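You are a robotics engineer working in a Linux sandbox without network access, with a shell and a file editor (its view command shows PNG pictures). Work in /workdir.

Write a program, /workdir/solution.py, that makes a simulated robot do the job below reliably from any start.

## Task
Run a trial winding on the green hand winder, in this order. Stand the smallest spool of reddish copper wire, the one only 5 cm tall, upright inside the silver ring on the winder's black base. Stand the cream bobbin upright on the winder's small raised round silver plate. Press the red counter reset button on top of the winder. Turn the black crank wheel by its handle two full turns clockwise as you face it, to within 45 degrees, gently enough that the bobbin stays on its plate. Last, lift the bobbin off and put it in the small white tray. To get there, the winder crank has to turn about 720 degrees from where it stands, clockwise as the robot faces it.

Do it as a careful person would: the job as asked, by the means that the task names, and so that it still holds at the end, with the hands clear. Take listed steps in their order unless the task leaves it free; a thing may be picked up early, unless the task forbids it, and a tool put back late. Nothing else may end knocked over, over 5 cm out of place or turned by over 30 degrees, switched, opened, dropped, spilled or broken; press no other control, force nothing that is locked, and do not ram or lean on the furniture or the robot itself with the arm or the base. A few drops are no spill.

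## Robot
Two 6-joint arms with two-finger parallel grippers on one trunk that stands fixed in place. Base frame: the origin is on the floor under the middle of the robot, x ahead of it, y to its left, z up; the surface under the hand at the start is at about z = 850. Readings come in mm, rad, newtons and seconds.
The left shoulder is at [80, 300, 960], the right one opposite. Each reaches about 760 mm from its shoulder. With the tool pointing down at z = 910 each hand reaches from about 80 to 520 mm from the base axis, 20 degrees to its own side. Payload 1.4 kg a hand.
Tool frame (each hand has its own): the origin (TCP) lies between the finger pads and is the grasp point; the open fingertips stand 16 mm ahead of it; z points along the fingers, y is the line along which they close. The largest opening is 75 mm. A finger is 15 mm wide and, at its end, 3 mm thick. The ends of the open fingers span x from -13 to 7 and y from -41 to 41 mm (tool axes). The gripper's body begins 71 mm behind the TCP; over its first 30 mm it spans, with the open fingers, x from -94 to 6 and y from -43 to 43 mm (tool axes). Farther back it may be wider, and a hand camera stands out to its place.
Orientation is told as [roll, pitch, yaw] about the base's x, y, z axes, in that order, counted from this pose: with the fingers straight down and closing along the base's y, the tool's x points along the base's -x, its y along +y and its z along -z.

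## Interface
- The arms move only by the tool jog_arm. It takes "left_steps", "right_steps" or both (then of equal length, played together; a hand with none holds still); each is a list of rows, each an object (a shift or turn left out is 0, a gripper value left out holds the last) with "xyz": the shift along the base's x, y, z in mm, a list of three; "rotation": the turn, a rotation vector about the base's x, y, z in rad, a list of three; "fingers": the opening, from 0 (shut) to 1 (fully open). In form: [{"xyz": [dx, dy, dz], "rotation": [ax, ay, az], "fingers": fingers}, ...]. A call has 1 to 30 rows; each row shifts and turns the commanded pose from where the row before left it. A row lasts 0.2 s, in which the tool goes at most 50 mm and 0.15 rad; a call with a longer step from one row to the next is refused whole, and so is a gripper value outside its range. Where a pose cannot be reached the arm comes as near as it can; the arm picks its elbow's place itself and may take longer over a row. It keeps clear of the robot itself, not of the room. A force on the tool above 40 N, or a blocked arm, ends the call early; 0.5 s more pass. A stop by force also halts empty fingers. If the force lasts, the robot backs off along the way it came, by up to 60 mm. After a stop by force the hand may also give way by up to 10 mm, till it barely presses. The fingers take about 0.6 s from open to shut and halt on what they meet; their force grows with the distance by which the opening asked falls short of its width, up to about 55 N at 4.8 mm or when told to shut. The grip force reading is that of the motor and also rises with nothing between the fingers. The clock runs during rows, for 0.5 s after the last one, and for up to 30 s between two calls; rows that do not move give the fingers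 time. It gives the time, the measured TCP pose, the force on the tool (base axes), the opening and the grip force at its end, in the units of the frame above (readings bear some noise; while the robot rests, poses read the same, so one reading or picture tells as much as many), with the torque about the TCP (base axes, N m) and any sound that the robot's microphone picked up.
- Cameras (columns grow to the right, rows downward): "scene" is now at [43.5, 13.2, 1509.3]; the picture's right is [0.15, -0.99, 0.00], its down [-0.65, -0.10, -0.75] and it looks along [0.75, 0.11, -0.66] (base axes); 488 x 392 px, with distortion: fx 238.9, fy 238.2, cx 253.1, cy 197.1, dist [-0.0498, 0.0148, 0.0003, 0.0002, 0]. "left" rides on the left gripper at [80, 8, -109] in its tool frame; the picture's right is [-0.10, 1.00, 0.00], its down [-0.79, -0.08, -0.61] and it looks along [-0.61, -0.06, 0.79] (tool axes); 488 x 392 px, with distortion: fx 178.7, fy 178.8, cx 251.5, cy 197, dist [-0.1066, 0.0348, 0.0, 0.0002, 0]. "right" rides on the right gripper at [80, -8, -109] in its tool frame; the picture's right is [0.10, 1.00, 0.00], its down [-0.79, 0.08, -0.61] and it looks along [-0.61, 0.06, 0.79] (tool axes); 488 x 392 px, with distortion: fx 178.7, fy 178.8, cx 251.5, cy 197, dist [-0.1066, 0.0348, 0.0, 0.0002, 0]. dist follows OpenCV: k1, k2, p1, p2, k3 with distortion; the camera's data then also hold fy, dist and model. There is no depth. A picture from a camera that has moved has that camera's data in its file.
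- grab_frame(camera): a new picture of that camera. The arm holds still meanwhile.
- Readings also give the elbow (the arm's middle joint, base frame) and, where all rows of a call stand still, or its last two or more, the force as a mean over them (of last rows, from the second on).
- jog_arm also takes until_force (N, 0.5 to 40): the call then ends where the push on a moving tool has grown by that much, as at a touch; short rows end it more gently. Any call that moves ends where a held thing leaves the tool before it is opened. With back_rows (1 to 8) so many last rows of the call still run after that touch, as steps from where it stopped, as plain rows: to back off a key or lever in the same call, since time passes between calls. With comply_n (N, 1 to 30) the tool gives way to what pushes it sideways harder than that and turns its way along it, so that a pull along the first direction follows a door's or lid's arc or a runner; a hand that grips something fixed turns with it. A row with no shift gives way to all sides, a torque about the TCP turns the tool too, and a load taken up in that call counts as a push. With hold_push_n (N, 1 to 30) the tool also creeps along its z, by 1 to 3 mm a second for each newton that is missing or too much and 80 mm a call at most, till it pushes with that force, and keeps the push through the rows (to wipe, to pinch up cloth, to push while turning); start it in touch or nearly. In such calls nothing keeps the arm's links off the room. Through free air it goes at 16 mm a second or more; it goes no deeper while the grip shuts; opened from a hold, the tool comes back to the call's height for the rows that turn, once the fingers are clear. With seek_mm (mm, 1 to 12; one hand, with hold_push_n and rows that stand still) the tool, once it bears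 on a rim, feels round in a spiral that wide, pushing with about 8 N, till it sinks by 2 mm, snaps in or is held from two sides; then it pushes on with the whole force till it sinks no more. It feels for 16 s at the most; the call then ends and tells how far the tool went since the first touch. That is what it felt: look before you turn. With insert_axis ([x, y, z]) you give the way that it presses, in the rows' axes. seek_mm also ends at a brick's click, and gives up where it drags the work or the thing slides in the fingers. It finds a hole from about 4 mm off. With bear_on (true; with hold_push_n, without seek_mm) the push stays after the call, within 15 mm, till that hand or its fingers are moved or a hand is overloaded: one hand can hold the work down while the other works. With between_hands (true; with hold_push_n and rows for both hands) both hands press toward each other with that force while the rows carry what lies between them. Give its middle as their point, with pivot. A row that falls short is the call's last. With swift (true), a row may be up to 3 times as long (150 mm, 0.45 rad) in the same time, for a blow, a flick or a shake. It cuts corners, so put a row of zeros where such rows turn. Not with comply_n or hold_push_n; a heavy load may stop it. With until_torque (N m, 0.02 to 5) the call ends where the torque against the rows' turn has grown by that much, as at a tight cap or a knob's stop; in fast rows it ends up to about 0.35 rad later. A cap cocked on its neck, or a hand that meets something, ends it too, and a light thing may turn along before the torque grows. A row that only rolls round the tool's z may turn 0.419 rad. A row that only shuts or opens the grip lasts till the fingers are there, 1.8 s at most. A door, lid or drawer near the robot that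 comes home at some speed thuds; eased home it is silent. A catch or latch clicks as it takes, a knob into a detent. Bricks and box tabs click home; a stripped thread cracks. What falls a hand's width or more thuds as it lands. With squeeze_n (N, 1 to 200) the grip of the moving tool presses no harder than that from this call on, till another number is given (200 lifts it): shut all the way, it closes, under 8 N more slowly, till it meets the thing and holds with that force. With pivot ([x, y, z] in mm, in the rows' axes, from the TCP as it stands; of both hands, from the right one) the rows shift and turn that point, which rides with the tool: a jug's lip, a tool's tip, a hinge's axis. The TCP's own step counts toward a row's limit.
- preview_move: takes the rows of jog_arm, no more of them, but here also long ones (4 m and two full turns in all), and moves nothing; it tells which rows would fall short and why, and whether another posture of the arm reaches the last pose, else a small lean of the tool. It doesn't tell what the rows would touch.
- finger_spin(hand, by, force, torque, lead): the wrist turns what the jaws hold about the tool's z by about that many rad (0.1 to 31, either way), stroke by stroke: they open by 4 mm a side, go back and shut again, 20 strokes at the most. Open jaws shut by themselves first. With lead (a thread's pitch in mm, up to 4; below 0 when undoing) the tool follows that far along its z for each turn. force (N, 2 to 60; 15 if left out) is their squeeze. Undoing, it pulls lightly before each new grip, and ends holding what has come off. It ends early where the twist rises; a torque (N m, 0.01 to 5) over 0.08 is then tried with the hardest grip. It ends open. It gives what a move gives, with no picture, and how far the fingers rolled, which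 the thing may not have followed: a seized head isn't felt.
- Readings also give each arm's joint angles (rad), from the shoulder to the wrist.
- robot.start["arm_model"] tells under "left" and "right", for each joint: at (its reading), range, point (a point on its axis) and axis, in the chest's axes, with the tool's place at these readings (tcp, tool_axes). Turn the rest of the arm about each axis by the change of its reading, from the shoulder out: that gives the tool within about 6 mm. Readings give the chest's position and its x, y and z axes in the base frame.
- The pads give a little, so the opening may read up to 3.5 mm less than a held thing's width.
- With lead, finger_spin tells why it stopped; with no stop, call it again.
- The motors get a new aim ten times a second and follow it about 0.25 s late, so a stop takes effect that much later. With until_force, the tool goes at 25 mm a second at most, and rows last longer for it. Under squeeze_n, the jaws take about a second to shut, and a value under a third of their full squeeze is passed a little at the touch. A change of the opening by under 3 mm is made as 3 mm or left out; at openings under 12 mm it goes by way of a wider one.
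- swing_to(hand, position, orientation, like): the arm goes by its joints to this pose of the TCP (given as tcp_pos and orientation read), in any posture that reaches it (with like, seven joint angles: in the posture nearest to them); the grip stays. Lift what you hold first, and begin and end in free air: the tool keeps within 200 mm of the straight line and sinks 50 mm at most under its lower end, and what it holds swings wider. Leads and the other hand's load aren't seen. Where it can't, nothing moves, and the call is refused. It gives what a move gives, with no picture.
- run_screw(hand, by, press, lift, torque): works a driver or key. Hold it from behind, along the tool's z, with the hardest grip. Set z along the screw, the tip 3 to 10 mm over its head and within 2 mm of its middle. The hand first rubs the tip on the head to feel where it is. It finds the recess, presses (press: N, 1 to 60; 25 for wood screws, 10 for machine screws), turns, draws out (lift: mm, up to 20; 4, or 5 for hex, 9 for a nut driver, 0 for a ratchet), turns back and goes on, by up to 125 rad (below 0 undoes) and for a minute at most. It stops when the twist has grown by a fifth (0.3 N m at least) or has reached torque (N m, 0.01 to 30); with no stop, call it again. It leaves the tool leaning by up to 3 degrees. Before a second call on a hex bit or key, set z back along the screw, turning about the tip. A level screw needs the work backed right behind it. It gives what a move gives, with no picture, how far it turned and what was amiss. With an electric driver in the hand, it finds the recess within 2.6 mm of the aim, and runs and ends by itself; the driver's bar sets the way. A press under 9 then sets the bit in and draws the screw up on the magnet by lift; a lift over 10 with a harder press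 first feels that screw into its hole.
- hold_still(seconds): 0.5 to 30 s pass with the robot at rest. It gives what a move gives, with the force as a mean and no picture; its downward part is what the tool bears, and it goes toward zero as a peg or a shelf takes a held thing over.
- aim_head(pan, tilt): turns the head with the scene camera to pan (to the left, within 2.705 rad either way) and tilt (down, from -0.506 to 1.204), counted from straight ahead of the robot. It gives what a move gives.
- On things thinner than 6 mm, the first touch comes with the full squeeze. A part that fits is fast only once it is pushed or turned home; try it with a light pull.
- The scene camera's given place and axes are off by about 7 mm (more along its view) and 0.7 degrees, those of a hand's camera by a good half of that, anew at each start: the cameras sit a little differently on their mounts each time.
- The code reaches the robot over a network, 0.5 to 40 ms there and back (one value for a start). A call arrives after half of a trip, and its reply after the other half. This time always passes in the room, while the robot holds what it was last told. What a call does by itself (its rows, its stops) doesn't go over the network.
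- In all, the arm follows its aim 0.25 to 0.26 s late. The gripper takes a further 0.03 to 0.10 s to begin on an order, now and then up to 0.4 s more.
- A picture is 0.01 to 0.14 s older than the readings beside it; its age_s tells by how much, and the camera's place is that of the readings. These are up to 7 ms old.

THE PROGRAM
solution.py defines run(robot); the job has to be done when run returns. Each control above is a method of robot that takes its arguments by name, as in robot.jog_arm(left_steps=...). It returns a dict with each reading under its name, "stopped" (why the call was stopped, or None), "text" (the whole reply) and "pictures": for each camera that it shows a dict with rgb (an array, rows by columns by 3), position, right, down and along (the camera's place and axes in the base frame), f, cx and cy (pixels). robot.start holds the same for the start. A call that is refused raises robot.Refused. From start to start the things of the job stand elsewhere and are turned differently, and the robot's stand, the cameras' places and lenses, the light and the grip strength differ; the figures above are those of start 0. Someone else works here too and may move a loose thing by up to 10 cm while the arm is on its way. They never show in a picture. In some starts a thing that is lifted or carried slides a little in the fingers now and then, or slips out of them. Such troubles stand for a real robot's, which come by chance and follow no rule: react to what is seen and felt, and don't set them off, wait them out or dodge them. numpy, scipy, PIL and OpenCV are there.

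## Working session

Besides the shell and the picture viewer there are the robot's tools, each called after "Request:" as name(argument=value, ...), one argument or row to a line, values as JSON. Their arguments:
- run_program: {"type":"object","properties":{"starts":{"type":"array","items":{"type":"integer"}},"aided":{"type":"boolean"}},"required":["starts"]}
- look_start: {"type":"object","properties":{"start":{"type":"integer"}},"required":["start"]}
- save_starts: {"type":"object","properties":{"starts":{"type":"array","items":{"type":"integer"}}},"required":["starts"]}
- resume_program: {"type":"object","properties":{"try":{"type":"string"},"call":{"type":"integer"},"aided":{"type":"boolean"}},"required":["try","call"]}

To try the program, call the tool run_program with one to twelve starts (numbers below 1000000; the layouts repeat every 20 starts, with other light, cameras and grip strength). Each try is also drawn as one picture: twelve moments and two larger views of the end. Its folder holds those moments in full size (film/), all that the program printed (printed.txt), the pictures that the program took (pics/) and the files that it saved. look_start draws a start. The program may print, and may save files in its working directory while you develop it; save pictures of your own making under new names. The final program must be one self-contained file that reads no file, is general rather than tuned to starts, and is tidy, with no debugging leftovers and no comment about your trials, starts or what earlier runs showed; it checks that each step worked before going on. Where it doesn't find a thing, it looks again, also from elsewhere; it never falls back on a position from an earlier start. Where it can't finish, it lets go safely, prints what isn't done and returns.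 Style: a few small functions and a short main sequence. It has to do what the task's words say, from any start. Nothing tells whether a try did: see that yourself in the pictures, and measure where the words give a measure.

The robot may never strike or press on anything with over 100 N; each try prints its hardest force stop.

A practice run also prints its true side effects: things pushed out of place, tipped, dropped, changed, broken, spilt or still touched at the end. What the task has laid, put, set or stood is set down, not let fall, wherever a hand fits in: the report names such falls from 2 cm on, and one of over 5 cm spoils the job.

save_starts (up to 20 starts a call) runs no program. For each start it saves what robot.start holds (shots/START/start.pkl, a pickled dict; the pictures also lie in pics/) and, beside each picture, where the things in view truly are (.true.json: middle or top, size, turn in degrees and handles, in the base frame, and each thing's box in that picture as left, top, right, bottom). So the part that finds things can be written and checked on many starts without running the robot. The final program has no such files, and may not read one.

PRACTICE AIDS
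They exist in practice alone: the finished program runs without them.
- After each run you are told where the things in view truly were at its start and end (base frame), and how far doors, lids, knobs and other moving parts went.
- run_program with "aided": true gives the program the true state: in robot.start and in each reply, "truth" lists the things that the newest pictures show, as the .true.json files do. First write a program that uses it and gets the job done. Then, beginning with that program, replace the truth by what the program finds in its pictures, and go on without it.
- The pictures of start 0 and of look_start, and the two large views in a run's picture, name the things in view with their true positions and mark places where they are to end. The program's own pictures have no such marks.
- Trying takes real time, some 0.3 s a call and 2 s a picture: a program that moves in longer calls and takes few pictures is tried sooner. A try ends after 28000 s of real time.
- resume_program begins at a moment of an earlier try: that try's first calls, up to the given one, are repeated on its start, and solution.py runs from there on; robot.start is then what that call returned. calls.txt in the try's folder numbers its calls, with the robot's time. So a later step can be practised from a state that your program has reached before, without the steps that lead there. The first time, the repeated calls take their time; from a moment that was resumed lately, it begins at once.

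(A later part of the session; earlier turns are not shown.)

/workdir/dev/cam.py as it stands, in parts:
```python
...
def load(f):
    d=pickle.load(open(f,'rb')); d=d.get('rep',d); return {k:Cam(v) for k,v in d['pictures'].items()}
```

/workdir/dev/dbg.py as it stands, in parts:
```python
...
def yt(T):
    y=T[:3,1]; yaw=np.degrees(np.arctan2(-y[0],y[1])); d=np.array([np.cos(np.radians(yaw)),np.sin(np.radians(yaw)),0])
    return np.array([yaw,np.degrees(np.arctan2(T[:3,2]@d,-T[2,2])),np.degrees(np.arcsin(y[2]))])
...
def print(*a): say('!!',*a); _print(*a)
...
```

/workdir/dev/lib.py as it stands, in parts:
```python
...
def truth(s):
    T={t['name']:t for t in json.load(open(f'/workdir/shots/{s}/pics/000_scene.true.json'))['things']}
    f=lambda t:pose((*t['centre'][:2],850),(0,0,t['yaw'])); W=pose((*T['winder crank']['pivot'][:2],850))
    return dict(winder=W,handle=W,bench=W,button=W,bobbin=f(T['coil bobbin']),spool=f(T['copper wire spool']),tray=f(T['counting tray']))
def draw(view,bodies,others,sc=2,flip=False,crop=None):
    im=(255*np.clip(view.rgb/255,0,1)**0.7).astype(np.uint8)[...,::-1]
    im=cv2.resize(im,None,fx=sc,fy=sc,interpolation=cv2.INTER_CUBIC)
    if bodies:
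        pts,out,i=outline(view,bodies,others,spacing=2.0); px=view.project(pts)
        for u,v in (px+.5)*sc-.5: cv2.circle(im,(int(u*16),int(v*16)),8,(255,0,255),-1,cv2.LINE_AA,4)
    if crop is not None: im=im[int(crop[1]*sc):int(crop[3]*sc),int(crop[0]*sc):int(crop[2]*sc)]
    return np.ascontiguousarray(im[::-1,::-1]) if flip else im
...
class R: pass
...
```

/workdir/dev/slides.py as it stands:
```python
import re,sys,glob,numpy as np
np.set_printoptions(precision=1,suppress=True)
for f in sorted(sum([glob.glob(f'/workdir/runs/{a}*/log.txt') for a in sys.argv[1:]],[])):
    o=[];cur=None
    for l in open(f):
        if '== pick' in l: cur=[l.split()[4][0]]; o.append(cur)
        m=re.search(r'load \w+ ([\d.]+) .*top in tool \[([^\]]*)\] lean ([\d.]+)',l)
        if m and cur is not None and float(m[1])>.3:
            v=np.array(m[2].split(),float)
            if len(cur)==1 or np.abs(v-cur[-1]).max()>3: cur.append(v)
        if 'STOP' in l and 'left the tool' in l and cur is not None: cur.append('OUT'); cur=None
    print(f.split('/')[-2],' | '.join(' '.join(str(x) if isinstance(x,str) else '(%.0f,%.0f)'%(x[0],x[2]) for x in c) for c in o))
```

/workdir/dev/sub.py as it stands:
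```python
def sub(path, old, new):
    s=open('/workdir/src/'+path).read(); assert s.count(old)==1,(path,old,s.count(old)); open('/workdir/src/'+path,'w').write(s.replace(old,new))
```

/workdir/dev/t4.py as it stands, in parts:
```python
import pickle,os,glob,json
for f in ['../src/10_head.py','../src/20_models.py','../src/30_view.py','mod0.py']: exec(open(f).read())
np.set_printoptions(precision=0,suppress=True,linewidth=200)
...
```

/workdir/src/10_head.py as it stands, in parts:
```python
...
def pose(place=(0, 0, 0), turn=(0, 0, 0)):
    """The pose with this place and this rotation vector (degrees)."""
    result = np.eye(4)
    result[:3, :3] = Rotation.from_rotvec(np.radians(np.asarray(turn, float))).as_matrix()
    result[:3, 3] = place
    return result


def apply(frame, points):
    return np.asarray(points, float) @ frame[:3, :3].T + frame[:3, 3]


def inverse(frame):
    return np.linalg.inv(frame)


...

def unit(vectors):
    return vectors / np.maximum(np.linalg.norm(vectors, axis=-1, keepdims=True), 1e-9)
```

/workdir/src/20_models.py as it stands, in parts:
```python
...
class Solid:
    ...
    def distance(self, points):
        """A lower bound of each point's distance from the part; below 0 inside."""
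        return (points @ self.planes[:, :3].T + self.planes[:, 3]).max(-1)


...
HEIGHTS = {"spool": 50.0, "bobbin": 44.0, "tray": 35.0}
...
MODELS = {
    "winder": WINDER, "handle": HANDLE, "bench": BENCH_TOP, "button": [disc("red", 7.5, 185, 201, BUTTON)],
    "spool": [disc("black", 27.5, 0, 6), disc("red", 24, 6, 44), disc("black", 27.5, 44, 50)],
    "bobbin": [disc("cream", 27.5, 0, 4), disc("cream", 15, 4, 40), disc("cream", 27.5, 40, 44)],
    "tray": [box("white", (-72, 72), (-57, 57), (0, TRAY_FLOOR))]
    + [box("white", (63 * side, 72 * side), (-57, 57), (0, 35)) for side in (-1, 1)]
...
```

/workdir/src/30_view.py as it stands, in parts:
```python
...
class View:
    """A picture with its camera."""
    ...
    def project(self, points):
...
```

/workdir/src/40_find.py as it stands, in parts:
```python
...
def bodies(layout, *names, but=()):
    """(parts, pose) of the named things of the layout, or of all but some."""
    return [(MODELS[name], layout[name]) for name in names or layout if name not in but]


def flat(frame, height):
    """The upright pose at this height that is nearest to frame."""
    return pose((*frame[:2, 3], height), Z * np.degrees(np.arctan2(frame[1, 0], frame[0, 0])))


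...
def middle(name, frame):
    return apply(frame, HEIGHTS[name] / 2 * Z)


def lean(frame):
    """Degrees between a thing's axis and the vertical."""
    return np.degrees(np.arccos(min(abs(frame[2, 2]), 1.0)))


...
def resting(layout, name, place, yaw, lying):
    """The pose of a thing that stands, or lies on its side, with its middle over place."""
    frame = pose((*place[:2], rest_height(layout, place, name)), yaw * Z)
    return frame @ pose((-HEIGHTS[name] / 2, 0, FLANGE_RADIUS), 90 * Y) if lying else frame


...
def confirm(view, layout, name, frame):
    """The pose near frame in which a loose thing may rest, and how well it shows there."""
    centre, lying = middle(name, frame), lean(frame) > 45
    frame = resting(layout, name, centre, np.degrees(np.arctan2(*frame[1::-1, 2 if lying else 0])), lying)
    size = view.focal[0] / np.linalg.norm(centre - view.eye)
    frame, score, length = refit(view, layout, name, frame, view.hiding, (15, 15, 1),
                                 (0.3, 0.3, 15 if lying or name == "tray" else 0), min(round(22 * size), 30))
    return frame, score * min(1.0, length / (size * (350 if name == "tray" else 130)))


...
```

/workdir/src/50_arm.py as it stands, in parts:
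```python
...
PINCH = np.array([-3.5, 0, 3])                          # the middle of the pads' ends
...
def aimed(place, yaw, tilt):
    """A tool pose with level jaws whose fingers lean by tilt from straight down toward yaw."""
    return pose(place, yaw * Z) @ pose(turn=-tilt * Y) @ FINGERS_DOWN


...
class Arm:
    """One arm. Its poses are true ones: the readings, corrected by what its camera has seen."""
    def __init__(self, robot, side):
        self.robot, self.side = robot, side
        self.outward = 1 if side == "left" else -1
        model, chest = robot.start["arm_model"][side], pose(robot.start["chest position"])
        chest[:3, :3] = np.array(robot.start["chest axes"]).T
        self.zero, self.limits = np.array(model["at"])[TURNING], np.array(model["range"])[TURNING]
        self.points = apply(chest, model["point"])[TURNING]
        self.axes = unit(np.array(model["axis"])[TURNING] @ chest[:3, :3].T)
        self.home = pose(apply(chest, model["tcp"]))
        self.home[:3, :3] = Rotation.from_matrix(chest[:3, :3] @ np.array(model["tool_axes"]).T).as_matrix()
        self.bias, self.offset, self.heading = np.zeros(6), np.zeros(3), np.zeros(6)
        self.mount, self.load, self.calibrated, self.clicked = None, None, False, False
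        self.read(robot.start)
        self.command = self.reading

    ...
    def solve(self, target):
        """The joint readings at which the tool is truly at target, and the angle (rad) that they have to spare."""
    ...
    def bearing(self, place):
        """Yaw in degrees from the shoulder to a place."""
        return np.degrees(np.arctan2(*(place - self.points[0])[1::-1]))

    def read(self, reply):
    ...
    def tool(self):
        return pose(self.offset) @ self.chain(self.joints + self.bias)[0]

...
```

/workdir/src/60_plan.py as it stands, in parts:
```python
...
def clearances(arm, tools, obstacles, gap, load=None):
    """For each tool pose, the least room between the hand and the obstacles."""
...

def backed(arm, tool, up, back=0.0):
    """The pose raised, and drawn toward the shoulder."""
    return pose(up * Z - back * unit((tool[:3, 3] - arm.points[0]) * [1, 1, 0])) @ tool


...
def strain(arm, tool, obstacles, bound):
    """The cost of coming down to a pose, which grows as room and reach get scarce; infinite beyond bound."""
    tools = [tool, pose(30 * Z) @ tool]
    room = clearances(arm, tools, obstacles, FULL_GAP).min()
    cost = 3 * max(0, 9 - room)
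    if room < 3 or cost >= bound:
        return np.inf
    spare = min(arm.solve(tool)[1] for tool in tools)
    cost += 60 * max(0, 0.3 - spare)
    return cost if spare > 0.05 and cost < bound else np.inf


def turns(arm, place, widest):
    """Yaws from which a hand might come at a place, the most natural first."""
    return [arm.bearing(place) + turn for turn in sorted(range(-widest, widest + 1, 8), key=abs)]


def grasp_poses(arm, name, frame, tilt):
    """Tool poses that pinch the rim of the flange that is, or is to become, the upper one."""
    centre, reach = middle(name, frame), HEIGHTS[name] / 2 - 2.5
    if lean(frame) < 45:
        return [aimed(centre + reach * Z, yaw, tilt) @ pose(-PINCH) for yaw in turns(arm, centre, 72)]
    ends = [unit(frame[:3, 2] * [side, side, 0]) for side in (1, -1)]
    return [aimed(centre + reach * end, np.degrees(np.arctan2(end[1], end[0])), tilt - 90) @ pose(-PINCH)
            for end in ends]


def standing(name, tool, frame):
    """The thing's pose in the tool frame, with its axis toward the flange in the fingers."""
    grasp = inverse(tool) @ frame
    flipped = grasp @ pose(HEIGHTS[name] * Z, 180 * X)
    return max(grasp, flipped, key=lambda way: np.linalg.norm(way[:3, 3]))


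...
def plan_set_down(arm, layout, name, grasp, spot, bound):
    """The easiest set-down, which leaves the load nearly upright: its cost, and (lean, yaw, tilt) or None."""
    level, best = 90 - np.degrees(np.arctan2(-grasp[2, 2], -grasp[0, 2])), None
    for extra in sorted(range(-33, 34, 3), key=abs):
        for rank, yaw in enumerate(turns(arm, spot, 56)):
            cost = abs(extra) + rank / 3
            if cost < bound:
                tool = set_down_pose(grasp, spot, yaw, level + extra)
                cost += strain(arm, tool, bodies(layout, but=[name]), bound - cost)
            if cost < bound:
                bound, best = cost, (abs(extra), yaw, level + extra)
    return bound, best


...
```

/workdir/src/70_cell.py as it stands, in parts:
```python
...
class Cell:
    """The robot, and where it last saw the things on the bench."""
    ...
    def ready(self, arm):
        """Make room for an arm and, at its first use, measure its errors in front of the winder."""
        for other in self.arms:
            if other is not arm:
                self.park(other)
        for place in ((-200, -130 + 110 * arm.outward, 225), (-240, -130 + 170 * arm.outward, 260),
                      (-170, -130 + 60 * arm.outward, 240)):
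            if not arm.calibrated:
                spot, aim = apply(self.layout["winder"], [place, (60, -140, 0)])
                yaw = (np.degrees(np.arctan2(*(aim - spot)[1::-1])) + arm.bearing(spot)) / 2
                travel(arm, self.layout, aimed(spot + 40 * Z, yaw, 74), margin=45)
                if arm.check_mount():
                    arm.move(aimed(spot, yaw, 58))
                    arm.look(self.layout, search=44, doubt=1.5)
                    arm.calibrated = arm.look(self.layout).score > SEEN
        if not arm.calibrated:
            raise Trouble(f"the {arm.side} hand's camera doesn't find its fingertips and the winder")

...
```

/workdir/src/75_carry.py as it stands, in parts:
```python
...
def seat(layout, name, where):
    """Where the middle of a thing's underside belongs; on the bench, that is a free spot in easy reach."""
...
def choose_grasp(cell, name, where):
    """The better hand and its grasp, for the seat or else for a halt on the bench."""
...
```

Request:
run_program(
  starts=[11,13,18,19],
  aided=true,
)

```text
start 11: the program ran to its end; ended at 132 s after 89 calls; force stops 0; side effects: none; picture: runs/021_start11/film.png
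truly, at the start (base frame, mm): copper wire spool middle [522.0, -92.0, 875.0], turned 148.0 degrees; spool stand top [690.0, -185.0, 862.0], turned -90.0 degrees; coil bobbin middle [493.0, 59.0, 872.0], turned 128.0 degrees; winder plate top [680.0, -20.0, 912.0], turned -90.0 degrees; winder crank middle [572.0, 144.0, 945.0], turned to 0.0 degrees (shut 0.0, open 360.0); counting tray middle [374.0, -113.0, 867.0], turned 44.0 degrees; winding card middle [460.0, 460.0, 850.0], its own corners [[350.0, 526.0, 850.0], [360.0, 379.0, 850.0], [570.0, 394.0, 850.0], [560.0, 541.0, 850.0]], 100% lying open; damp stator middle [500.0, -606.0, 886.0], turned -90.0 degrees; winding spindle middle [680.0, -20.0, 908.0], turned to 0.0 degrees (shut 0.0, open 360.0); bobbins drawer middle [499.0, -700.0, 708.0], slid to 0.0 (shut 0.0, open 390.0)
truly, at the end (base frame, mm): copper wire spool middle [705.0, -168.0, 887.0], turned 150.0 degrees; spool stand top [690.0, -185.0, 862.0], turned -90.0 degrees; coil bobbin middle [493.0, 59.0, 872.0], turned 128.0 degrees; winder plate top [680.0, -20.0, 912.0], turned -90.0 degrees; winder crank middle [572.0, 144.0, 945.0], turned to 0.0 degrees (shut 0.0, open 360.0); counting tray middle [374.0, -113.0, 867.0], turned 44.0 degrees; winding card middle [460.0, 460.0, 850.0], its own corners [[350.0, 526.0, 850.0], [360.0, 379.0, 850.0], [570.0, 394.0, 850.0], [560.0, 541.0, 850.0]], 100% lying open; damp stator middle [500.0, -606.0, 886.0], turned -90.0 degrees; stator middle [500.0, -756.0, 886.0], turned -90.0 degrees; bobbins drawer middle [499.0, -700.0, 708.0], slid to 0.0 (shut 0.0, open 390.0)
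truly, parts that move: winder crank turns from 0 (shut) to 360 (open) degrees: 0 at the start, 0 to 0 on the way, 0 at the end; winding spindle turns from 0 (shut) to 360 (open) degrees: 0 at the start, 0 to 0 on the way, 0 at the end; bobbins drawer slides from 0 (shut) to 390 (open) mm: 0 at the start, 0 to 0 on the way, 0 at the end; counter reset button slides from 0 (shut) to 4 (open) mm: -0 at the start, -0 to -0 on the way, -0 at the end
Trouble: stopped in row 1 (right hand): the held thing left the tool; the commanded pose is now the measured one
Trouble: no hand can take the spool
Trouble: no hand can take the spool
Trouble: no hand can take the spool
Trouble: no hand can take the spool
Trouble: no hand can take the spool
Trouble: no hand can take the spool
Trouble: no hand can take the spool
Trouble: no hand can take the spool
Trouble: no hand can take the spool
Trouble: no hand can take the spool
Trouble: no hand can take the spool
Not done: stand the spool in the ring; stand the bobbin on the plate; press the reset button; turn the crank twice; put the bobbin in the tray

start 13: the program ran to its end; ended at 467 s after 259 calls; force stops 0; side effects: none; picture: runs/021_start13/film.png
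truly, at the start (base frame, mm): copper wire spool middle [506.0, -305.0, 875.0], turned -116.0 degrees; spool stand top [690.0, -85.0, 862.0], turned -90.0 degrees; coil bobbin middle [469.0, 7.0, 872.0], turned 112.0 degrees; winder plate top [680.0, 80.0, 912.0], turned -90.0 degrees; winder crank middle [572.0, 244.0, 945.0], turned to 0.0 degrees (shut 0.0, open 360.0); counting tray middle [441.0, -128.0, 867.0], turned 178.0 degrees; bobbins drawer middle [499.0, -600.0, 708.0], slid to 0.0 (shut 0.0, open 390.0); damp stator middle [500.0, -729.0, 886.0], turned -90.0 degrees; winding card middle [460.0, 560.0, 850.0], its own corners [[350.0, 626.0, 850.0], [360.0, 479.0, 850.0], [570.0, 494.0, 850.0], [560.0, 641.0, 850.0]], 100% lying open; winding spindle middle [680.0, 80.0, 908.0], turned to 0.0 degrees (shut 0.0, open 360.0); wedges drawer middle [499.0, -600.0, 573.0], slid to 0.0 (shut 0.0, open 390.0); stator middle [500.0, -879.0, 886.0], turned -90.0 degrees
truly, at the end (base frame, mm): copper wire spool middle [689.0, -86.0, 887.0], turned -97.0 degrees; spool stand top [690.0, -85.0, 862.0], turned -90.0 degrees; coil bobbin middle [442.0, -128.0, 877.0], turned 96.0 degrees; winder plate top [680.0, 80.0, 912.0], turned -84.0 degrees; winder crank middle [572.0, 244.0, 945.0], turned to 720.7 degrees (shut 0.0, open 360.0); counting tray middle [441.0, -128.0, 867.0], turned 178.0 degrees; winding card middle [460.0, 560.0, 850.0], its own corners [[350.0, 626.0, 850.0], [360.0, 479.0, 850.0], [570.0, 494.0, 850.0], [560.0, 641.0, 850.0]], 100% lying open; damp stator middle [500.0, -729.0, 886.0], turned -90.0 degrees; bobbins drawer middle [499.0, -600.0, 708.0], slid to 0.0 (shut 0.0, open 390.0); stator middle [500.0, -879.0, 886.0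], turned -90.0 degrees
truly, parts that move: winder crank turns from 0 (shut) to 360 (open) degrees: 0 at the start, -0.1 to 720.7 on the way, 720.7 at the end; bobbins drawer slides from 0 (shut) to 390 (open) mm: 0 at the start, 0 to 0 on the way, 0 at the end; winding spindle turns from 0 (shut) to 360 (open) degrees: 0 at the start, -0.9 to 5766 on the way, 5766 at the end; wedges drawer slides from 0 (shut) to 390 (open) mm: 0 at the start, 0 to 0 on the way, 0 at the end; counter reset button slides from 0 (shut) to 4 (open) mm: -0 at the start, -0 to 3.5 on the way, -0 at the end

start 18: the program ran to its end; ended at 144 s after 95 calls; force stops 0; side effects: none; picture: runs/021_start18/film.png
truly, at the start (base frame, mm): copper wire spool middle [508.0, -376.0, 875.0], turned 112.0 degrees; spool stand top [740.0, -185.0, 862.0], turned -90.0 degrees; coil bobbin middle [597.0, -102.0, 872.0], turned -136.0 degrees; winder plate top [730.0, -20.0, 912.0], turned -90.0 degrees; winder crank middle [622.0, 144.0, 945.0], turned to 0.0 degrees (shut 0.0, open 360.0); counting tray middle [523.0, -231.0, 867.0], turned 21.0 degrees; winding card middle [510.0, 460.0, 850.0], its own corners [[400.0, 526.0, 850.0], [410.0, 379.0, 850.0], [620.0, 394.0, 850.0], [610.0, 541.0, 850.0]], 100% lying open; bobbins drawer middle [549.0, -700.0, 708.0], slid to 0.0 (shut 0.0, open 390.0); damp stator middle [550.0, -840.0, 886.0], turned -90.0 degrees; wedges drawer middle [549.0, -700.0, 573.0], slid to 0.0 (shut 0.0, open 390.0)
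truly, at the end (base frame, mm): copper wire spool middle [741.0, -184.0, 887.0], turned 107.0 degrees; spool stand top [740.0, -185.0, 862.0], turned -90.0 degrees; coil bobbin middle [597.0, -102.0, 872.0], turned -136.0 degrees; winder plate top [730.0, -20.0, 912.0], turned -90.0 degrees; winder crank middle [622.0, 144.0, 945.0], turned to 0.0 degrees (shut 0.0, open 360.0); counting tray middle [523.0, -231.0, 867.0], turned 21.0 degrees; winding card middle [510.0, 460.0, 850.0], its own corners [[400.0, 526.0, 850.0], [410.0, 379.0, 850.0], [620.0, 394.0, 850.0], [610.0, 541.0, 850.0]], 100% lying open; damp stator middle [550.0, -840.0, 886.0], turned -90.0 degrees; bobbins drawer middle [549.0, -700.0, 708.0], slid to 0.0 (shut 0.0, open 390.0)
truly, parts that move: winder crank turns from 0 (shut) to 360 (open) degrees: 0 at the start, 0 to 0 on the way, 0 at the end; bobbins drawer slides from 0 (shut) to 390 (open) mm: 0 at the start, 0 to 0 on the way, 0 at the end; wedges drawer slides from 0 (shut) to 390 (open) mm: 0 at the start, 0 to 0 on the way, 0 at the end; winding spindle turns from 0 (shut) to 360 (open) degrees: 0 at the start, 0 to 0 on the way, 0 at the end; counter reset button slides from 0 (shut) to 4 (open) mm: -0 at the start, -0 to -0 on the way, -0 at the end
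Trouble: no hand can take the bobbin
Trouble: no hand can take the bobbin
Trouble: no hand can take the bobbin
Trouble: no hand can take the bobbin
Trouble: no hand can take the bobbin
Trouble: no hand can take the bobbin
Trouble: no hand can take the bobbin
Trouble: no hand can take the bobbin
Trouble: no hand can take the bobbin
Trouble: no hand can take the bobbin
Trouble: no hand can take the bobbin
Trouble: no hand can take the bobbin
Not done: stand the bobbin on the plate; press the reset button; turn the crank twice; put the bobbin in the tray

start 19: the program ran to its end; ended at 460 s after 259 calls; force stops 0; side effects: none; picture: runs/021_start19/film.png
truly, at the start (base frame, mm): copper wire spool middle [550.0, -301.0, 875.0], turned 176.0 degrees; spool stand top [690.0, -135.0, 862.0], turned -90.0 degrees; coil bobbin middle [394.0, -36.0, 872.0], turned -97.0 degrees; winder plate top [680.0, 30.0, 912.0], turned -90.0 degrees; counter reset button middle [650.0, 145.0, 1047.0], slid to -0.0 (shut 0.0, open 4.0); winder crank middle [572.0, 194.0, 945.0], turned to 0.0 degrees (shut 0.0, open 360.0); counting tray middle [394.0, -238.0, 867.0], turned 127.0 degrees; winding card middle [460.0, 510.0, 850.0], its own corners [[350.0, 576.0, 850.0], [360.0, 429.0, 850.0], [570.0, 444.0, 850.0], [560.0, 591.0, 850.0]], 100% lying open; bobbins drawer middle [499.0, -650.0, 708.0], slid to 0.0 (shut 0.0, open 390.0); damp stator middle [500.0, -762.0, 886.0], turned -90.0 degrees; wedges drawer middle [499.0, -650.0, 573.0], slid to 0.0 (shut 0.0, open 390.0); winding spindle middle [680.0, 30.0, 908.0], turned to 0.0 degrees (shut 0.0, open 360.0); stator middle [500.0, -912.0, 886.0], turned -90.0 degrees
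truly, at the end (base frame, mm): copper wire spool middle [689.0, -135.0, 887.0], turned -158.0 degrees; spool stand top [690.0, -135.0, 862.0], turned -90.0 degrees; coil bobbin middle [395.0, -241.0, 877.0], turned -179.0 degrees; winder plate top [680.0, 30.0, 912.0], turned -124.0 degrees; counter reset button middle [650.0, 145.0, 1047.0], slid to -0.0 (shut 0.0, open 4.0); winder crank middle [572.0, 194.0, 945.0], turned to 715.7 degrees (shut 0.0, open 360.0); counting tray middle [394.0, -238.0, 867.0], turned 127.0 degrees; winding card middle [460.0, 510.0, 850.0], its own corners [[350.0, 576.0, 850.0], [360.0, 429.0, 850.0], [570.0, 444.0, 850.0], [560.0, 591.0, 850.0]], 100% lying open; damp stator middle [500.0, -762.0, 886.0], turned -90.0 degrees; bobbins drawer middle [499.0, -650.0, 708.0], slid to 0.0 (shut 0.0, open 390.0)
truly, parts that move: counter reset button slides from 0 (shut) to 4 (open) mm: -0 at the start, -0 to 3.5 on the way, -0 at the end; winder crank turns from 0 (shut) to 360 (open) degrees: 0 at the start, 0 to 715.7 on the way, 715.7 at the end; bobbins drawer slides from 0 (shut) to 390 (open) mm: 0 at the start, 0 to 0 on the way, 0 at the end; wedges drawer slides from 0 (shut) to 390 (open) mm: 0 at the start, 0 to 0 on the way, 0 at the end; winding spindle turns from 0 (shut) to 360 (open) degrees: 0 at the start, 0 to 5725.8 on the way, 5725.7 at the end
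```

```bash
cd /workdir; sed -n 18,50p runs/021_start11/log.txt | cut -c1-200; echo; sed -n 30,42p runs/021_start18/log.txt | cut -c1-200; python3 dev/slides.py 021; ls runs/021_start11/pics | head -20
```

```text
[20 35s]    see spool 0.47 175 shift [-1.6 -1.   0.4] lean 0.4 err [-1.8  0.5  0.5] tilt 0 (n20)
[23 39s] look right 0.46 tool [ 518.5 -106.8  918.1] [ 6.3 55.2  0.3] corr [ 0.6 -0.6 -1.1] [ 0.  -0.3 -0.1]
[23 39s]    see spool 0.56 207 shift [ 0.1  0.5 -1.3] lean 0.2 err [-1.7  1.1 -0.8] tilt 0 (n23)
[26 41s] look right 0.44 tool [ 521.5 -108.7  898. ] [ 6.8 55.2 -0.7] corr [ 1.6 -0.9  2.2] [-0.6 -0.5  0.2]
[26 41s]    see spool 0.60 182 shift [ 0.6 -1.4  1.5] lean 0.4 err [-1.1 -0.3  0.7] tilt 0 (n26)
[29 46s] == set_down right ring
[31 46s] look right 0.47 tool [ 520.4 -107.3  928. ] [ 7.1 54.9 -0.2] corr [-1.3 -0.3 -4.3] [ 0.5  0.6 -0.3]
[31 46s]    load spool 0.67 227 gap 55.5 top in tool [-6.9  0.1  3.8] lean 0.7 err [ 1.   1.3 -1. ] tilt 0 (n31)
[35 56s] look right 0.61 tool [ 684.  -203.5  951.7] [ 8.5 53.6  0. ] corr [ 0.5 -0.5 -0.6] [ 0.1  0.8 -0. ]
[35 56s]    load spool 0.65 325 gap 55.5 top in tool [-6.9  0.3  4.3] lean 1.6 err [ 1.9 -0.   0.2] tilt 1 (n35)
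[38 58s] look right 0.56 tool [ 699.7 -200.8  947.5] [ 9.  60.   0.2] corr [ 9.4  1.  14.6] [ 0.7 -3.6  0.1]
[38 58s]    load spool 0.07 250 gap 25.5 top in tool [-6.9  0.3  4.3] lean 4.9 err [  1.7 -14.7  41.9] tilt 0 (n38)
[39 59s] STOP stopped in row 1 (right hand): the held thing left the tool; the commanded pose is now the measured one
[39 59s] !! Trouble: stopped in row 1 (right hand): the held thing left the tool; the commanded pose is now the measured one
[39 59s] == free_hands
[46 73s] head (-0.1, 0.85) True
[46 73s]    find tray 7 0.57
[46 73s]    locate tray True [ 374.1 -125.9  867.7] lean 0 err [-2.4  0.7  0.7] tilt 0 (n46)
[46 73s]    find spool 1 0.27
[46 73s]    locate spool False
[46 73s]    locate bobbin True [495.8  45.4 872. ] lean 0 err [-1.1  0.9  0. ] tilt 0 (n46)
[49 76s] head (0.3, 0.7) True
[49 76s]    find spool 3 0.38
[49 76s]    locate spool True [ 706.9 -184.   889.5] lean 90 err [-0.2  0.2  2.5] tilt 0 (n49)
[49 76s] == deliver spool ring
[49 76s] == pick spool ring
[49 76s] !! Trouble: no hand can take the spool
[49 76s] == free_hands
[53 82s] head (-0.1, 0.85) True
[53 82s]    find tray 7 0.57
[53 82s]    locate tray True [ 374.4 -125.8  867.8] lean 0 err [-2.1  0.8  0.8] tilt 0 (n53)
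[53 82s]    find spool 1 0.32
[53 82s]    locate spool True [ 707.  -183.2  889.5] lean 90 err [-0.1  1.   2.5] tilt 0 (n53)

[40 67s]    load spool 0.58 287 gap 55.4 top in tool [-5.4  0.3  6.2] lean 4.2 err [ 1.2 -0.4  0.8] tilt 5 (n40)
[48 77s] look right 0.63 tool [ 714.5 -183.3  975.7] [-14.3  70.5   1.4] corr [ 3.3 -1.3  1. ] [-0.1 -0.4 -0.6]
[48 77s]    see spool 0.44 222 shift [-2.1  1.9  1.1] lean 0.6 err [-3.1  0.9  1.1] tilt 0 (n48)
[48 77s] == deliver bobbin plate
[48 77s] == pick bobbin plate
[48 77s] !! Trouble: no hand can take the bobbin
[48 77s] == free_hands
[55 92s] head (-0.1, 0.85) True
[55 92s]    locate tray True [ 520.5 -226.9  867.7] lean 0 err [-1.5 -0.8  0.7] tilt 0 (n55)
[55 92s]    locate bobbin True [591.3 -97.9 877.5] lean 90 err [-5.5 -0.4  5.5] tilt 0 (n55)
[55 92s] == deliver spool ring
[55 92s] == deliver bobbin plate
[55 92s] == pick bobbin plate
021_start11 s (-7,4) OUT | s | s | s | s | s | s | s | s | s | s | s
021_start13 s (-4,3) | b (-1,2) | b (-7,-1)
021_start18 s (-5,5) | b | b | b | b | b | b | b | b | b | b | b | b
021_start19 s (-4,3) | b (-6,4) (-3,1) | b (-8,0)
000_left.json
000_left.png
000_right.json
000_right.png
000_scene.json
000_scene.png
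006_scene.json
006_scene.png
011_right.json
011_right.png
015_right.json
015_right.png
017_right.json
017_right.png
022_scene.json
022_scene.png
024_right.json
024_right.png
028_right.json
028_right.png
```

```bash
cd /workdir; grep -n "locate\|find \|head" runs/021_start18/log.txt | head -14 | cut -c1-150; cat dev/h1.py | head -40; cat > dev/hv.py <<'EOF'
"hv.py run:n:name ...  crops of head pictures round the true thing, with the true standing outline"
exec(open('/workdir/dev/lib.py').read())
NAMES={'spool':'copper wire spool','bobbin':'coil bobbin','tray':'counting tray'}
ims=[]
for a in sys.argv[1:]:
    run,n,name=a.split(':'); d=pickle.load(open(f'/workdir/runs/{run}/head{int(n):03d}.pkl','rb'))
    v=View(d['pic']); v.pose=d['pose']; L=d['layout']; T=d['truth']
    P=apply(L['winder'],np.array(T[NAMES[name]]['centre'])-[*T['winder crank']['pivot'][:2],850])
    u,w=v.project(P[None])[0].round()
    ims.append(draw(v,None,None,8,False,(u-24,w-22,u+24,w+22)))
cv2.imwrite('/workdir/dev/a.png',np.hstack(ims))
EOF
python3 dev/hv.py 021_start11:46:spool 021_start11:49:spool 021_start18:5:bobbin 021_start18:55:bobbin
```

```text
1:[5 12s] head (-0.1, 0.85) True
2:[5 12s]    find tray 18 0.65
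3:[5 12s]    locate tray True [ 520.1 -227.   867.8] lean 0 err [-1.9 -0.9  0.8] tilt 0 (n5)
4:[5 12s]    find spool 1 0.54
5:[5 12s]    locate spool True [ 505.3 -372.1  875. ] lean 0 err [-0.8 -1.1  0. ] tilt 0 (n5)
6:[5 12s]    find bobbin 3 0.66
7:[5 12s]    locate bobbin True [591.  -97.3 877.5] lean 90 err [-5.8  0.2  5.5] tilt 0 (n5)
13:[18 40s] head (-0.1, 0.85) True
14:[18 40s]    locate bobbin True [591.1 -97.8 877.5] lean 90 err [-5.6 -0.3  5.5] tilt 0 (n18)
15:[18 40s]    locate tray True [ 520.4 -226.8  867.7] lean 0 err [-1.6 -0.7  0.7] tilt 0 (n18)
37:[55 92s] head (-0.1, 0.85) True
38:[55 92s]    locate tray True [ 520.5 -226.9  867.7] lean 0 err [-1.5 -0.8  0.7] tilt 0 (n55)
39:[55 92s]    locate bobbin True [591.3 -97.9 877.5] lean 90 err [-5.5 -0.4  5.5] tilt 0 (n55)
45:[59 97s] head (-0.1, 0.85) True
"head dumps: python3 dev/h1.py name run:n ..."
exec(open('/workdir/dev/lib.py').read())
class R: pass
r=R(); r.start=pickle.load(open('/workdir/shots/0/start.pkl','rb'))
ims=[]; name=sys.argv[1]
for a in sys.argv[2:]:
    run,n=a.split(':'); d=pickle.load(open(f'/workdir/runs/{run}/head{int(n):03d}.pkl','rb'))
    v=View(d['pic']); v.pose=d['pose']; L=d['layout']; arms=[Arm(r,'right'),Arm(r,'left')]
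    for arm,st in zip(arms,d['arms']): arm.joints,arm.bias,arm.offset,arm.gap,arm.load=st
    v.hiding=[b for a in arms for b in a.links()]; v.learn(bodies(L)+v.hiding)
    G=list(guesses(v,L,name)); print('guesses',[g[:3,3] for g in G])
    if name in L: f,sc=confirm(v,L,name,L[name]); print('confirm',sc,middle(name,f),in_sight(v,L,name))
    f,sc=find(v,L,name,G+([L[name]] if name in L else [])); print('find',sc,middle(name,f),lean(f),[t['centre'] for k,t in d['truth'].items() if name in k and 'centre' in t])
    pts,out,ex=outline(v,[(MODELS[name],f)],bodies(L,but=[name])+v.hiding,1.5); print('length',1.5*len(pts),'size',v.focal[0]/np.linalg.norm(f[:3,3]-v.eye))
    px=v.project(pts); off,cl=edge_offsets(v,px,unit(v.project(pts+out)-px),ex,1.5)
    S=10; im=draw(v,[],[],S)
    for p,c,o in zip((px+.5)*S-.5,cl,off):
        c=min(1,1.4*c*np.exp(-.5*o*o)); cv2.circle(im,(int(p[0]),int(p[1])),3,(0,int(255*c),int(255*(1-c))),-1)
    c=(v.project(middle(name,f))*S).astype(int); im=np.pad(im,((200,200),(200,200),(0,0)))
    ims.append(np.hstack([cv2.resize(draw(v,[],[],1),(498,400)),im[c[1]:c[1]+400,c[0]:c[0]+400]]))
cv2.imwrite('/workdir/dev/a.png',np.vstack(ims))
```

View /workdir/dev/a.png

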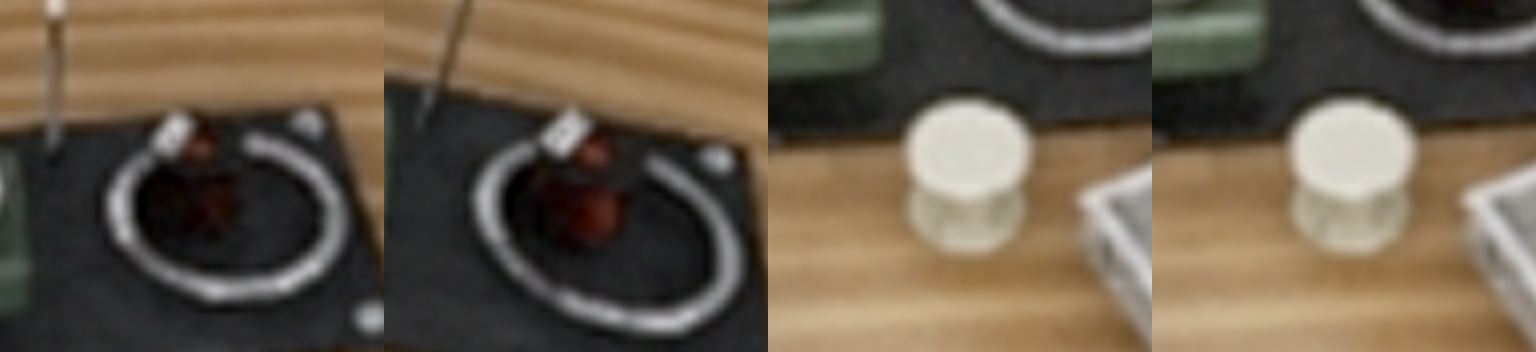

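```bash
cd /workdir; cat > dev/t8.py <<'EOF'
"plans for lying things"
exec(open('/workdir/dev/lib.py').read())
exec(open('/workdir/dev/dbg.py').read().split('_LOG=')[0])
from multiprocessing import Pool
def job(k):
    g=np.random.default_rng(k); s=g.choice([s for s in range(20) if s!=3])
    r=R(); r.start=pickle.load(open(f'/workdir/shots/{s}/start.pkl','rb')); L=truth(s); c=Cell(r); c.layout=L; t=time.time()
    for a in c.arms: a.calibrated=True
    name,where=[('spool','ring'),('bobbin','plate'),('bobbin','tray')][k%3]
    if k%3: L['spool']=pose(seat(L,'spool','ring'))
    if k%3==2: L['bobbin']=pose(seat(L,'bobbin','plate'))
    p0,p1=L[name][:3,3],seat(L,name,where)
    while 1:
        p=p0+g.random()*(p1-p0)+g.normal(0,40,3); F=resting(L,name,p,g.uniform(0,360),True)
        pts=np.concatenate([apply(F,q.ends[:,0]) for q in MODELS[name]])
        if min(q.distance(apply(inverse(f),pts)).min() for qs,f in bodies(L,but=[name]) for q in qs)>-.5 and p[0]>L['winder'][0,3]-290: break
    L[name]=F; o='%2d %2d %6s>%5s at %s yaw %4.0f'%(k,s,name,where,middle(name,F).round(),np.degrees(np.arctan2(F[1,2],F[0,2])))
    try: a,T=choose_grasp(c,name,where)
    except Trouble: return o+' NONE %.0fs'%(time.time()-t)
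    spot=seat(L,name,where); gr=standing(name,T,F); cost,q=plan_set_down(a,L,name,gr,spot,50); ob=bodies(L,but=[name])
    o+=' %s %4.0f/%3.0f r%2.0f s%.2f'%(a.side[0],*yt(T)[:2],min(99,clearances(a,[T],ob,75)[0]),min(.99,a.solve(T)[1]))
    return o+(' >%2d %3.0f/%2.0f'%q if q else ' relay')+' %.0fs'%(time.time()-t)
print(Arm(type('r',(),dict(start=pickle.load(open(f'/workdir/shots/0/start.pkl','rb')))),'right').limits.round(2).tolist())
with Pool(2) as p: print('\n'.join(p.map(job,range(int(sys.argv[1])))))
EOF
time OMP_NUM_THREADS=1 python3 dev/t8.py 36
```

```text
[[-2.58, 3.02], [-1.54, 2.06], [0.03, 3.05], [-1.54, 1.54], [0.03, 3.11], [-2.06, 2.06]]
 0 17  spool> ring at [ 539. -164.  878.] yaw  -31 NONE 1s
 1  9 bobbin>plate at [572. -58. 878.] yaw  163 NONE 0s
 2 16 bobbin> tray at [613. -43. 878.] yaw  -98 NONE 0s
 3 16  spool> ring at [603. -37. 878.] yaw  156 NONE 0s
 4 14 bobbin>plate at [595. -24. 890.] yaw  133 NONE 0s
 5 13 bobbin> tray at [551.  25. 878.] yaw -125 NONE 0s
 6  9  spool> ring at [ 448. -181.  878.] yaw  119 r  -61/-20 r16 s0.64 > 3  10/67 0s
 7 18 bobbin>plate at [ 651. -121.  890.] yaw  109 NONE 0s
 8 14 bobbin> tray at [ 512. -244.  878.] yaw  -16 r  -16/  7 r14 s0.42 >33 -44/64 1s
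 9  9  spool> ring at [ 468. -149.  878.] yaw  -30 r  -30/  1 r14 s0.52 >27  10/64 2s
10 15 bobbin>plate at [532. -70. 878.] yaw   49 r   49/ 25 r12 s0.47 >33  19/82 1s
11  2 bobbin> tray at [705.  39. 940.] yaw  133 NONE 0s
12 12  spool> ring at [ 549. -156.  878.] yaw  163 NONE 1s
13 18 bobbin>plate at [749. -29. 940.] yaw  -19 NONE 0s
14  2 bobbin> tray at [ 550. -194.  878.] yaw -163 NONE 2s
15 18  spool> ring at [ 658. -265.  890.] yaw  -78 NONE 0s
16 11 bobbin>plate at [489.  44. 878.] yaw  139 NONE 0s
17 15 bobbin> tray at [ 661. -159.  890.] yaw  139 NONE 0s
18 17  spool> ring at [ 606. -147.  890.] yaw   45 NONE 0s
19 12 bobbin>plate at [683. -41. 940.] yaw -101 NONE 0s
20 17 bobbin> tray at [596.   9. 890.] yaw   26 NONE 0s
21  6  spool> ring at [ 559. -128.  878.] yaw   -7 NONE 1s
22 15 bobbin>plate at [ 509. -106.  878.] yaw   -4 r   -4/ 16 r13 s0.44 >24  19/82 1s
23  0 bobbin> tray at [ 531. -210.  878.] yaw  -53 NONE 2s
24  8  spool> ring at [ 605. -216.  878.] yaw -155 NONE 0s
25 10 bobbin>plate at [703.  16. 940.] yaw -165 NONE 1s
26 17 bobbin> tray at [476.  39. 878.] yaw -178 NONE 2s
27  0  spool> ring at [ 652. -212.  890.] yaw  -76 NONE 0s
28 13 bobbin>plate at [521. 114. 878.] yaw   54 l -126/-23 r16 s0.55 > 0 -12/67 0s
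29 18 bobbin> tray at [647. -80. 890.] yaw  -76 NONE 0s
30  2  spool> ring at [ 580. -219.  878.] yaw  -48 r  132/-32 r14 s0.30 > 0  14/58 0s
31 11 bobbin>plate at [530.  15. 878.] yaw   14 NONE 0s
32 17 bobbin> tray at [506.  15. 878.] yaw  -10 NONE 1s
33 17  spool> ring at [ 609. -153.  890.] yaw  129 r  129/-50 r 3 s0.32 > 9  15/49 1s
34  1 bobbin>plate at [ 760. -106.  890.] yaw  -76 NONE 0s
35  1 bobbin> tray at [ 528. -113.  878.] yaw   59 NONE 1s
real	0m11.780s
user	0m22.850s
sys	0m0.048s
```

```bash
cd /workdir; cat > /tmp/e.py <<'EOF'
exec(open('/workdir/dev/sub.py').read())
sub('60_plan.py','''def backed(arm, tool, up, back=0.0):
    """The pose raised, and drawn toward the shoulder."""
    return pose(up * Z - back * unit((tool[:3, 3] - arm.points[0]) * [1, 1, 0])) @ tool
''','''def backed(arm, tool, up, back):
    """The pose raised, and drawn toward the shoulder."""
    return pose(up * Z - back * unit((tool[:3, 3] - arm.points[0]) * [1, 1, 0])) @ tool


def way_out(tool):
    """The poses by which the open fingers leave a thing: first up, then up and back."""
    return [pose(22 * Z) @ tool, pose(55 * Z - 50 * tool[:3, 2] * [1, 1, 0]) @ tool]
''')
sub('60_plan.py','''    tools = [tool, pose(30 * Z) @ tool]
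    room =''','''    tools = [tool] + way_out(tool)
    room =''')
sub('60_plan.py','''    centre, reach = middle(name, frame), HEIGHTS[name] / 2 - 2.5
    if lean(frame) < 45:
        return [aimed(centre + reach * Z, yaw, tilt) @ pose(-PINCH) for yaw in turns(arm, centre, 72)]
    ends = [unit(frame[:3, 2] * [side, side, 0]) for side in (1, -1)]
    return [aimed(centre + reach * end, np.degrees(np.arctan2(end[1], end[0])), tilt - 90) @ pose(-PINCH)
            for end in ends]
''','''    centre, axis, top = middle(name, frame), frame[:3, 2], (HEIGHTS[name] / 2 - 2.5) * Z
    if lean(frame) < 45:
        ways = [(np.degrees(np.cross(Z, axis)), yaw, tilt) for yaw in turns(arm, centre, 72)]
    else:
        ways = [(90 * unit(np.cross(Z, end)), heading(way * end) + roll, way * tilt)
                for roll, way, end in itertools.product((0, -14, 14), (1, -1), (axis, -axis))]
    return [pose(centre, turn) @ aimed(top, yaw, tilt) @ pose(-PINCH) for turn, yaw, tilt in ways]
''')
sub('60_plan.py','turns(arm, spot, 56)','turns(arm, spot, 56 if level > 10 else 104)')
sub('10_head.py','''def unit(vectors):''','''def heading(vector):
    """Degrees from x to the vector, as seen from above."""
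    return np.degrees(np.arctan2(vector[1], vector[0]))


def unit(vectors):''')
sub('40_find.py','Z * np.degrees(np.arctan2(frame[1, 0], frame[0, 0])))','heading(frame[:, 0]) * Z)')
sub('40_find.py','np.degrees(np.arctan2(*frame[1::-1, 2 if lying else 0]))','heading(frame[:, 2 if lying else 0])')
sub('50_arm.py','np.degrees(np.arctan2(*(place - self.points[0])[1::-1]))','heading(place - self.points[0])')
sub('70_cell.py','np.degrees(np.arctan2(*(aim - spot)[1::-1]))','heading(aim - spot)')
EOF
python3 /tmp/e.py; sed -i 's/self\.heading/self.trend/g' src/50_arm.py; grep -n "\.heading" src/*.py dev/dbg.py;  time OMP_NUM_THREADS=1 python3 dev/t8.py 36
```

```text
[[-2.58, 3.02], [-1.54, 2.06], [0.03, 3.05], [-1.54, 1.54], [0.03, 3.11], [-2.06, 2.06]]
 0 17  spool> ring at [ 539. -164.  878.] yaw  -31 r  -31/  7 r 4 s0.47 >33  15/64 13s
 1  9 bobbin>plate at [572. -58. 878.] yaw  163 r  -17/ 38 r11 s0.64 relay 11s
 2 16 bobbin> tray at [613. -43. 878.] yaw  -98 r  -98/-39 r 6 s0.24 > 0  51/52 1s
 3 16  spool> ring at [603. -37. 878.] yaw  156 NONE 9s
 4 14 bobbin>plate at [595. -24. 890.] yaw  133 NONE 1s
 5 13 bobbin> tray at [551.  25. 878.] yaw -125 r   55/ 41 r11 s0.81 > 3 -80/-46 3s
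 6  9  spool> ring at [ 448. -181.  878.] yaw  119 r  -61/-27 r 6 s0.99 > 0  10/64 2s
 7 18 bobbin>plate at [ 651. -121.  890.] yaw  109 NONE 3s
 8 14 bobbin> tray at [ 512. -244.  878.] yaw  -16 r  -16/ 38 r 8 s0.75 > 6 116/-46 4s
 9  9  spool> ring at [ 468. -149.  878.] yaw  -30 r  -30/ -8 r 6 s0.66 >15   2/67 2s
10 15 bobbin>plate at [532. -70. 878.] yaw   49 r   49/ 25 r12 s0.47 >33  19/82 9s
11  2 bobbin> tray at [705.  39. 940.] yaw  133 NONE 2s
12 12  spool> ring at [ 549. -156.  878.] yaw  163 r  -17/ 38 r11 s0.99 relay 16s
13 18 bobbin>plate at [749. -29. 940.] yaw  -19 NONE 2s
14  2 bobbin> tray at [ 550. -194.  878.] yaw -163 r   17/ 50 r 9 s0.66 > 3 102/-37 6s
15 18  spool> ring at [ 658. -265.  890.] yaw  -78 NONE 3s
16 11 bobbin>plate at [489.  44. 878.] yaw  139 r  139/-27 r 6 s0.43 > 0  24/64 1s
17 15 bobbin> tray at [ 661. -159.  890.] yaw  139 r  -41/ 45 r 8 s0.48 > 3 102/-43 4s
18 17  spool> ring at [ 606. -147.  890.] yaw   45 r   45/ 53 r12 s0.99 relay 24s
19 12 bobbin>plate at [683. -41. 940.] yaw -101 NONE 2s
20 17 bobbin> tray at [596.   9. 890.] yaw   26 r   26/ 41 r11 s0.63 > 3 -65/-46 2s
21  6  spool> ring at [ 559. -128.  878.] yaw   -7 r   -7/ 38 r11 s0.99 relay 15s
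22 15 bobbin>plate at [ 509. -106.  878.] yaw   -4 r   -4/ 16 r13 s0.44 >24  19/82 12s
23  0 bobbin> tray at [ 531. -210.  878.] yaw  -53 r  -53/ -8 r 6 s0.49 >18 -17/64 3s
24  8  spool> ring at [ 605. -216.  878.] yaw -155 r   25/ 38 r11 s0.99 relay 12s
25 10 bobbin>plate at [703.  16. 940.] yaw -165 r   15/ 65 r 9 s0.40 relay 9s
26 17 bobbin> tray at [476.  39. 878.] yaw -178 NONE 10s
27  0  spool> ring at [ 652. -212.  890.] yaw  -76 NONE 3s
28 13 bobbin>plate at [521. 114. 878.] yaw   54 l -126/-11 r 7 s0.97 > 0  -4/79 5s
29 18 bobbin> tray at [647. -80. 890.] yaw  -76 NONE 2s
30  2  spool> ring at [ 580. -219.  878.] yaw  -48 r  132/-32 r14 s0.30 > 0  14/58 1s
31 11 bobbin>plate at [530.  15. 878.] yaw   14 r   14/ 38 r11 s0.90 relay 11s
32 17 bobbin> tray at [506.  15. 878.] yaw  -10 r  -10/ 32 r 7 s0.61 > 9 -65/-49 5s
33 17  spool> ring at [ 609. -153.  890.] yaw  129 r  129/-30 r13 s0.66 > 0  15/61 0s
34  1 bobbin>plate at [ 760. -106.  890.] yaw  -76 NONE 1s
35  1 bobbin> tray at [ 528. -113.  878.] yaw   59 r   59/ 44 r11 s0.99 > 3 124/-43 5s
real	1m52.325s
user	3m34.222s
sys	0m0.101s
```

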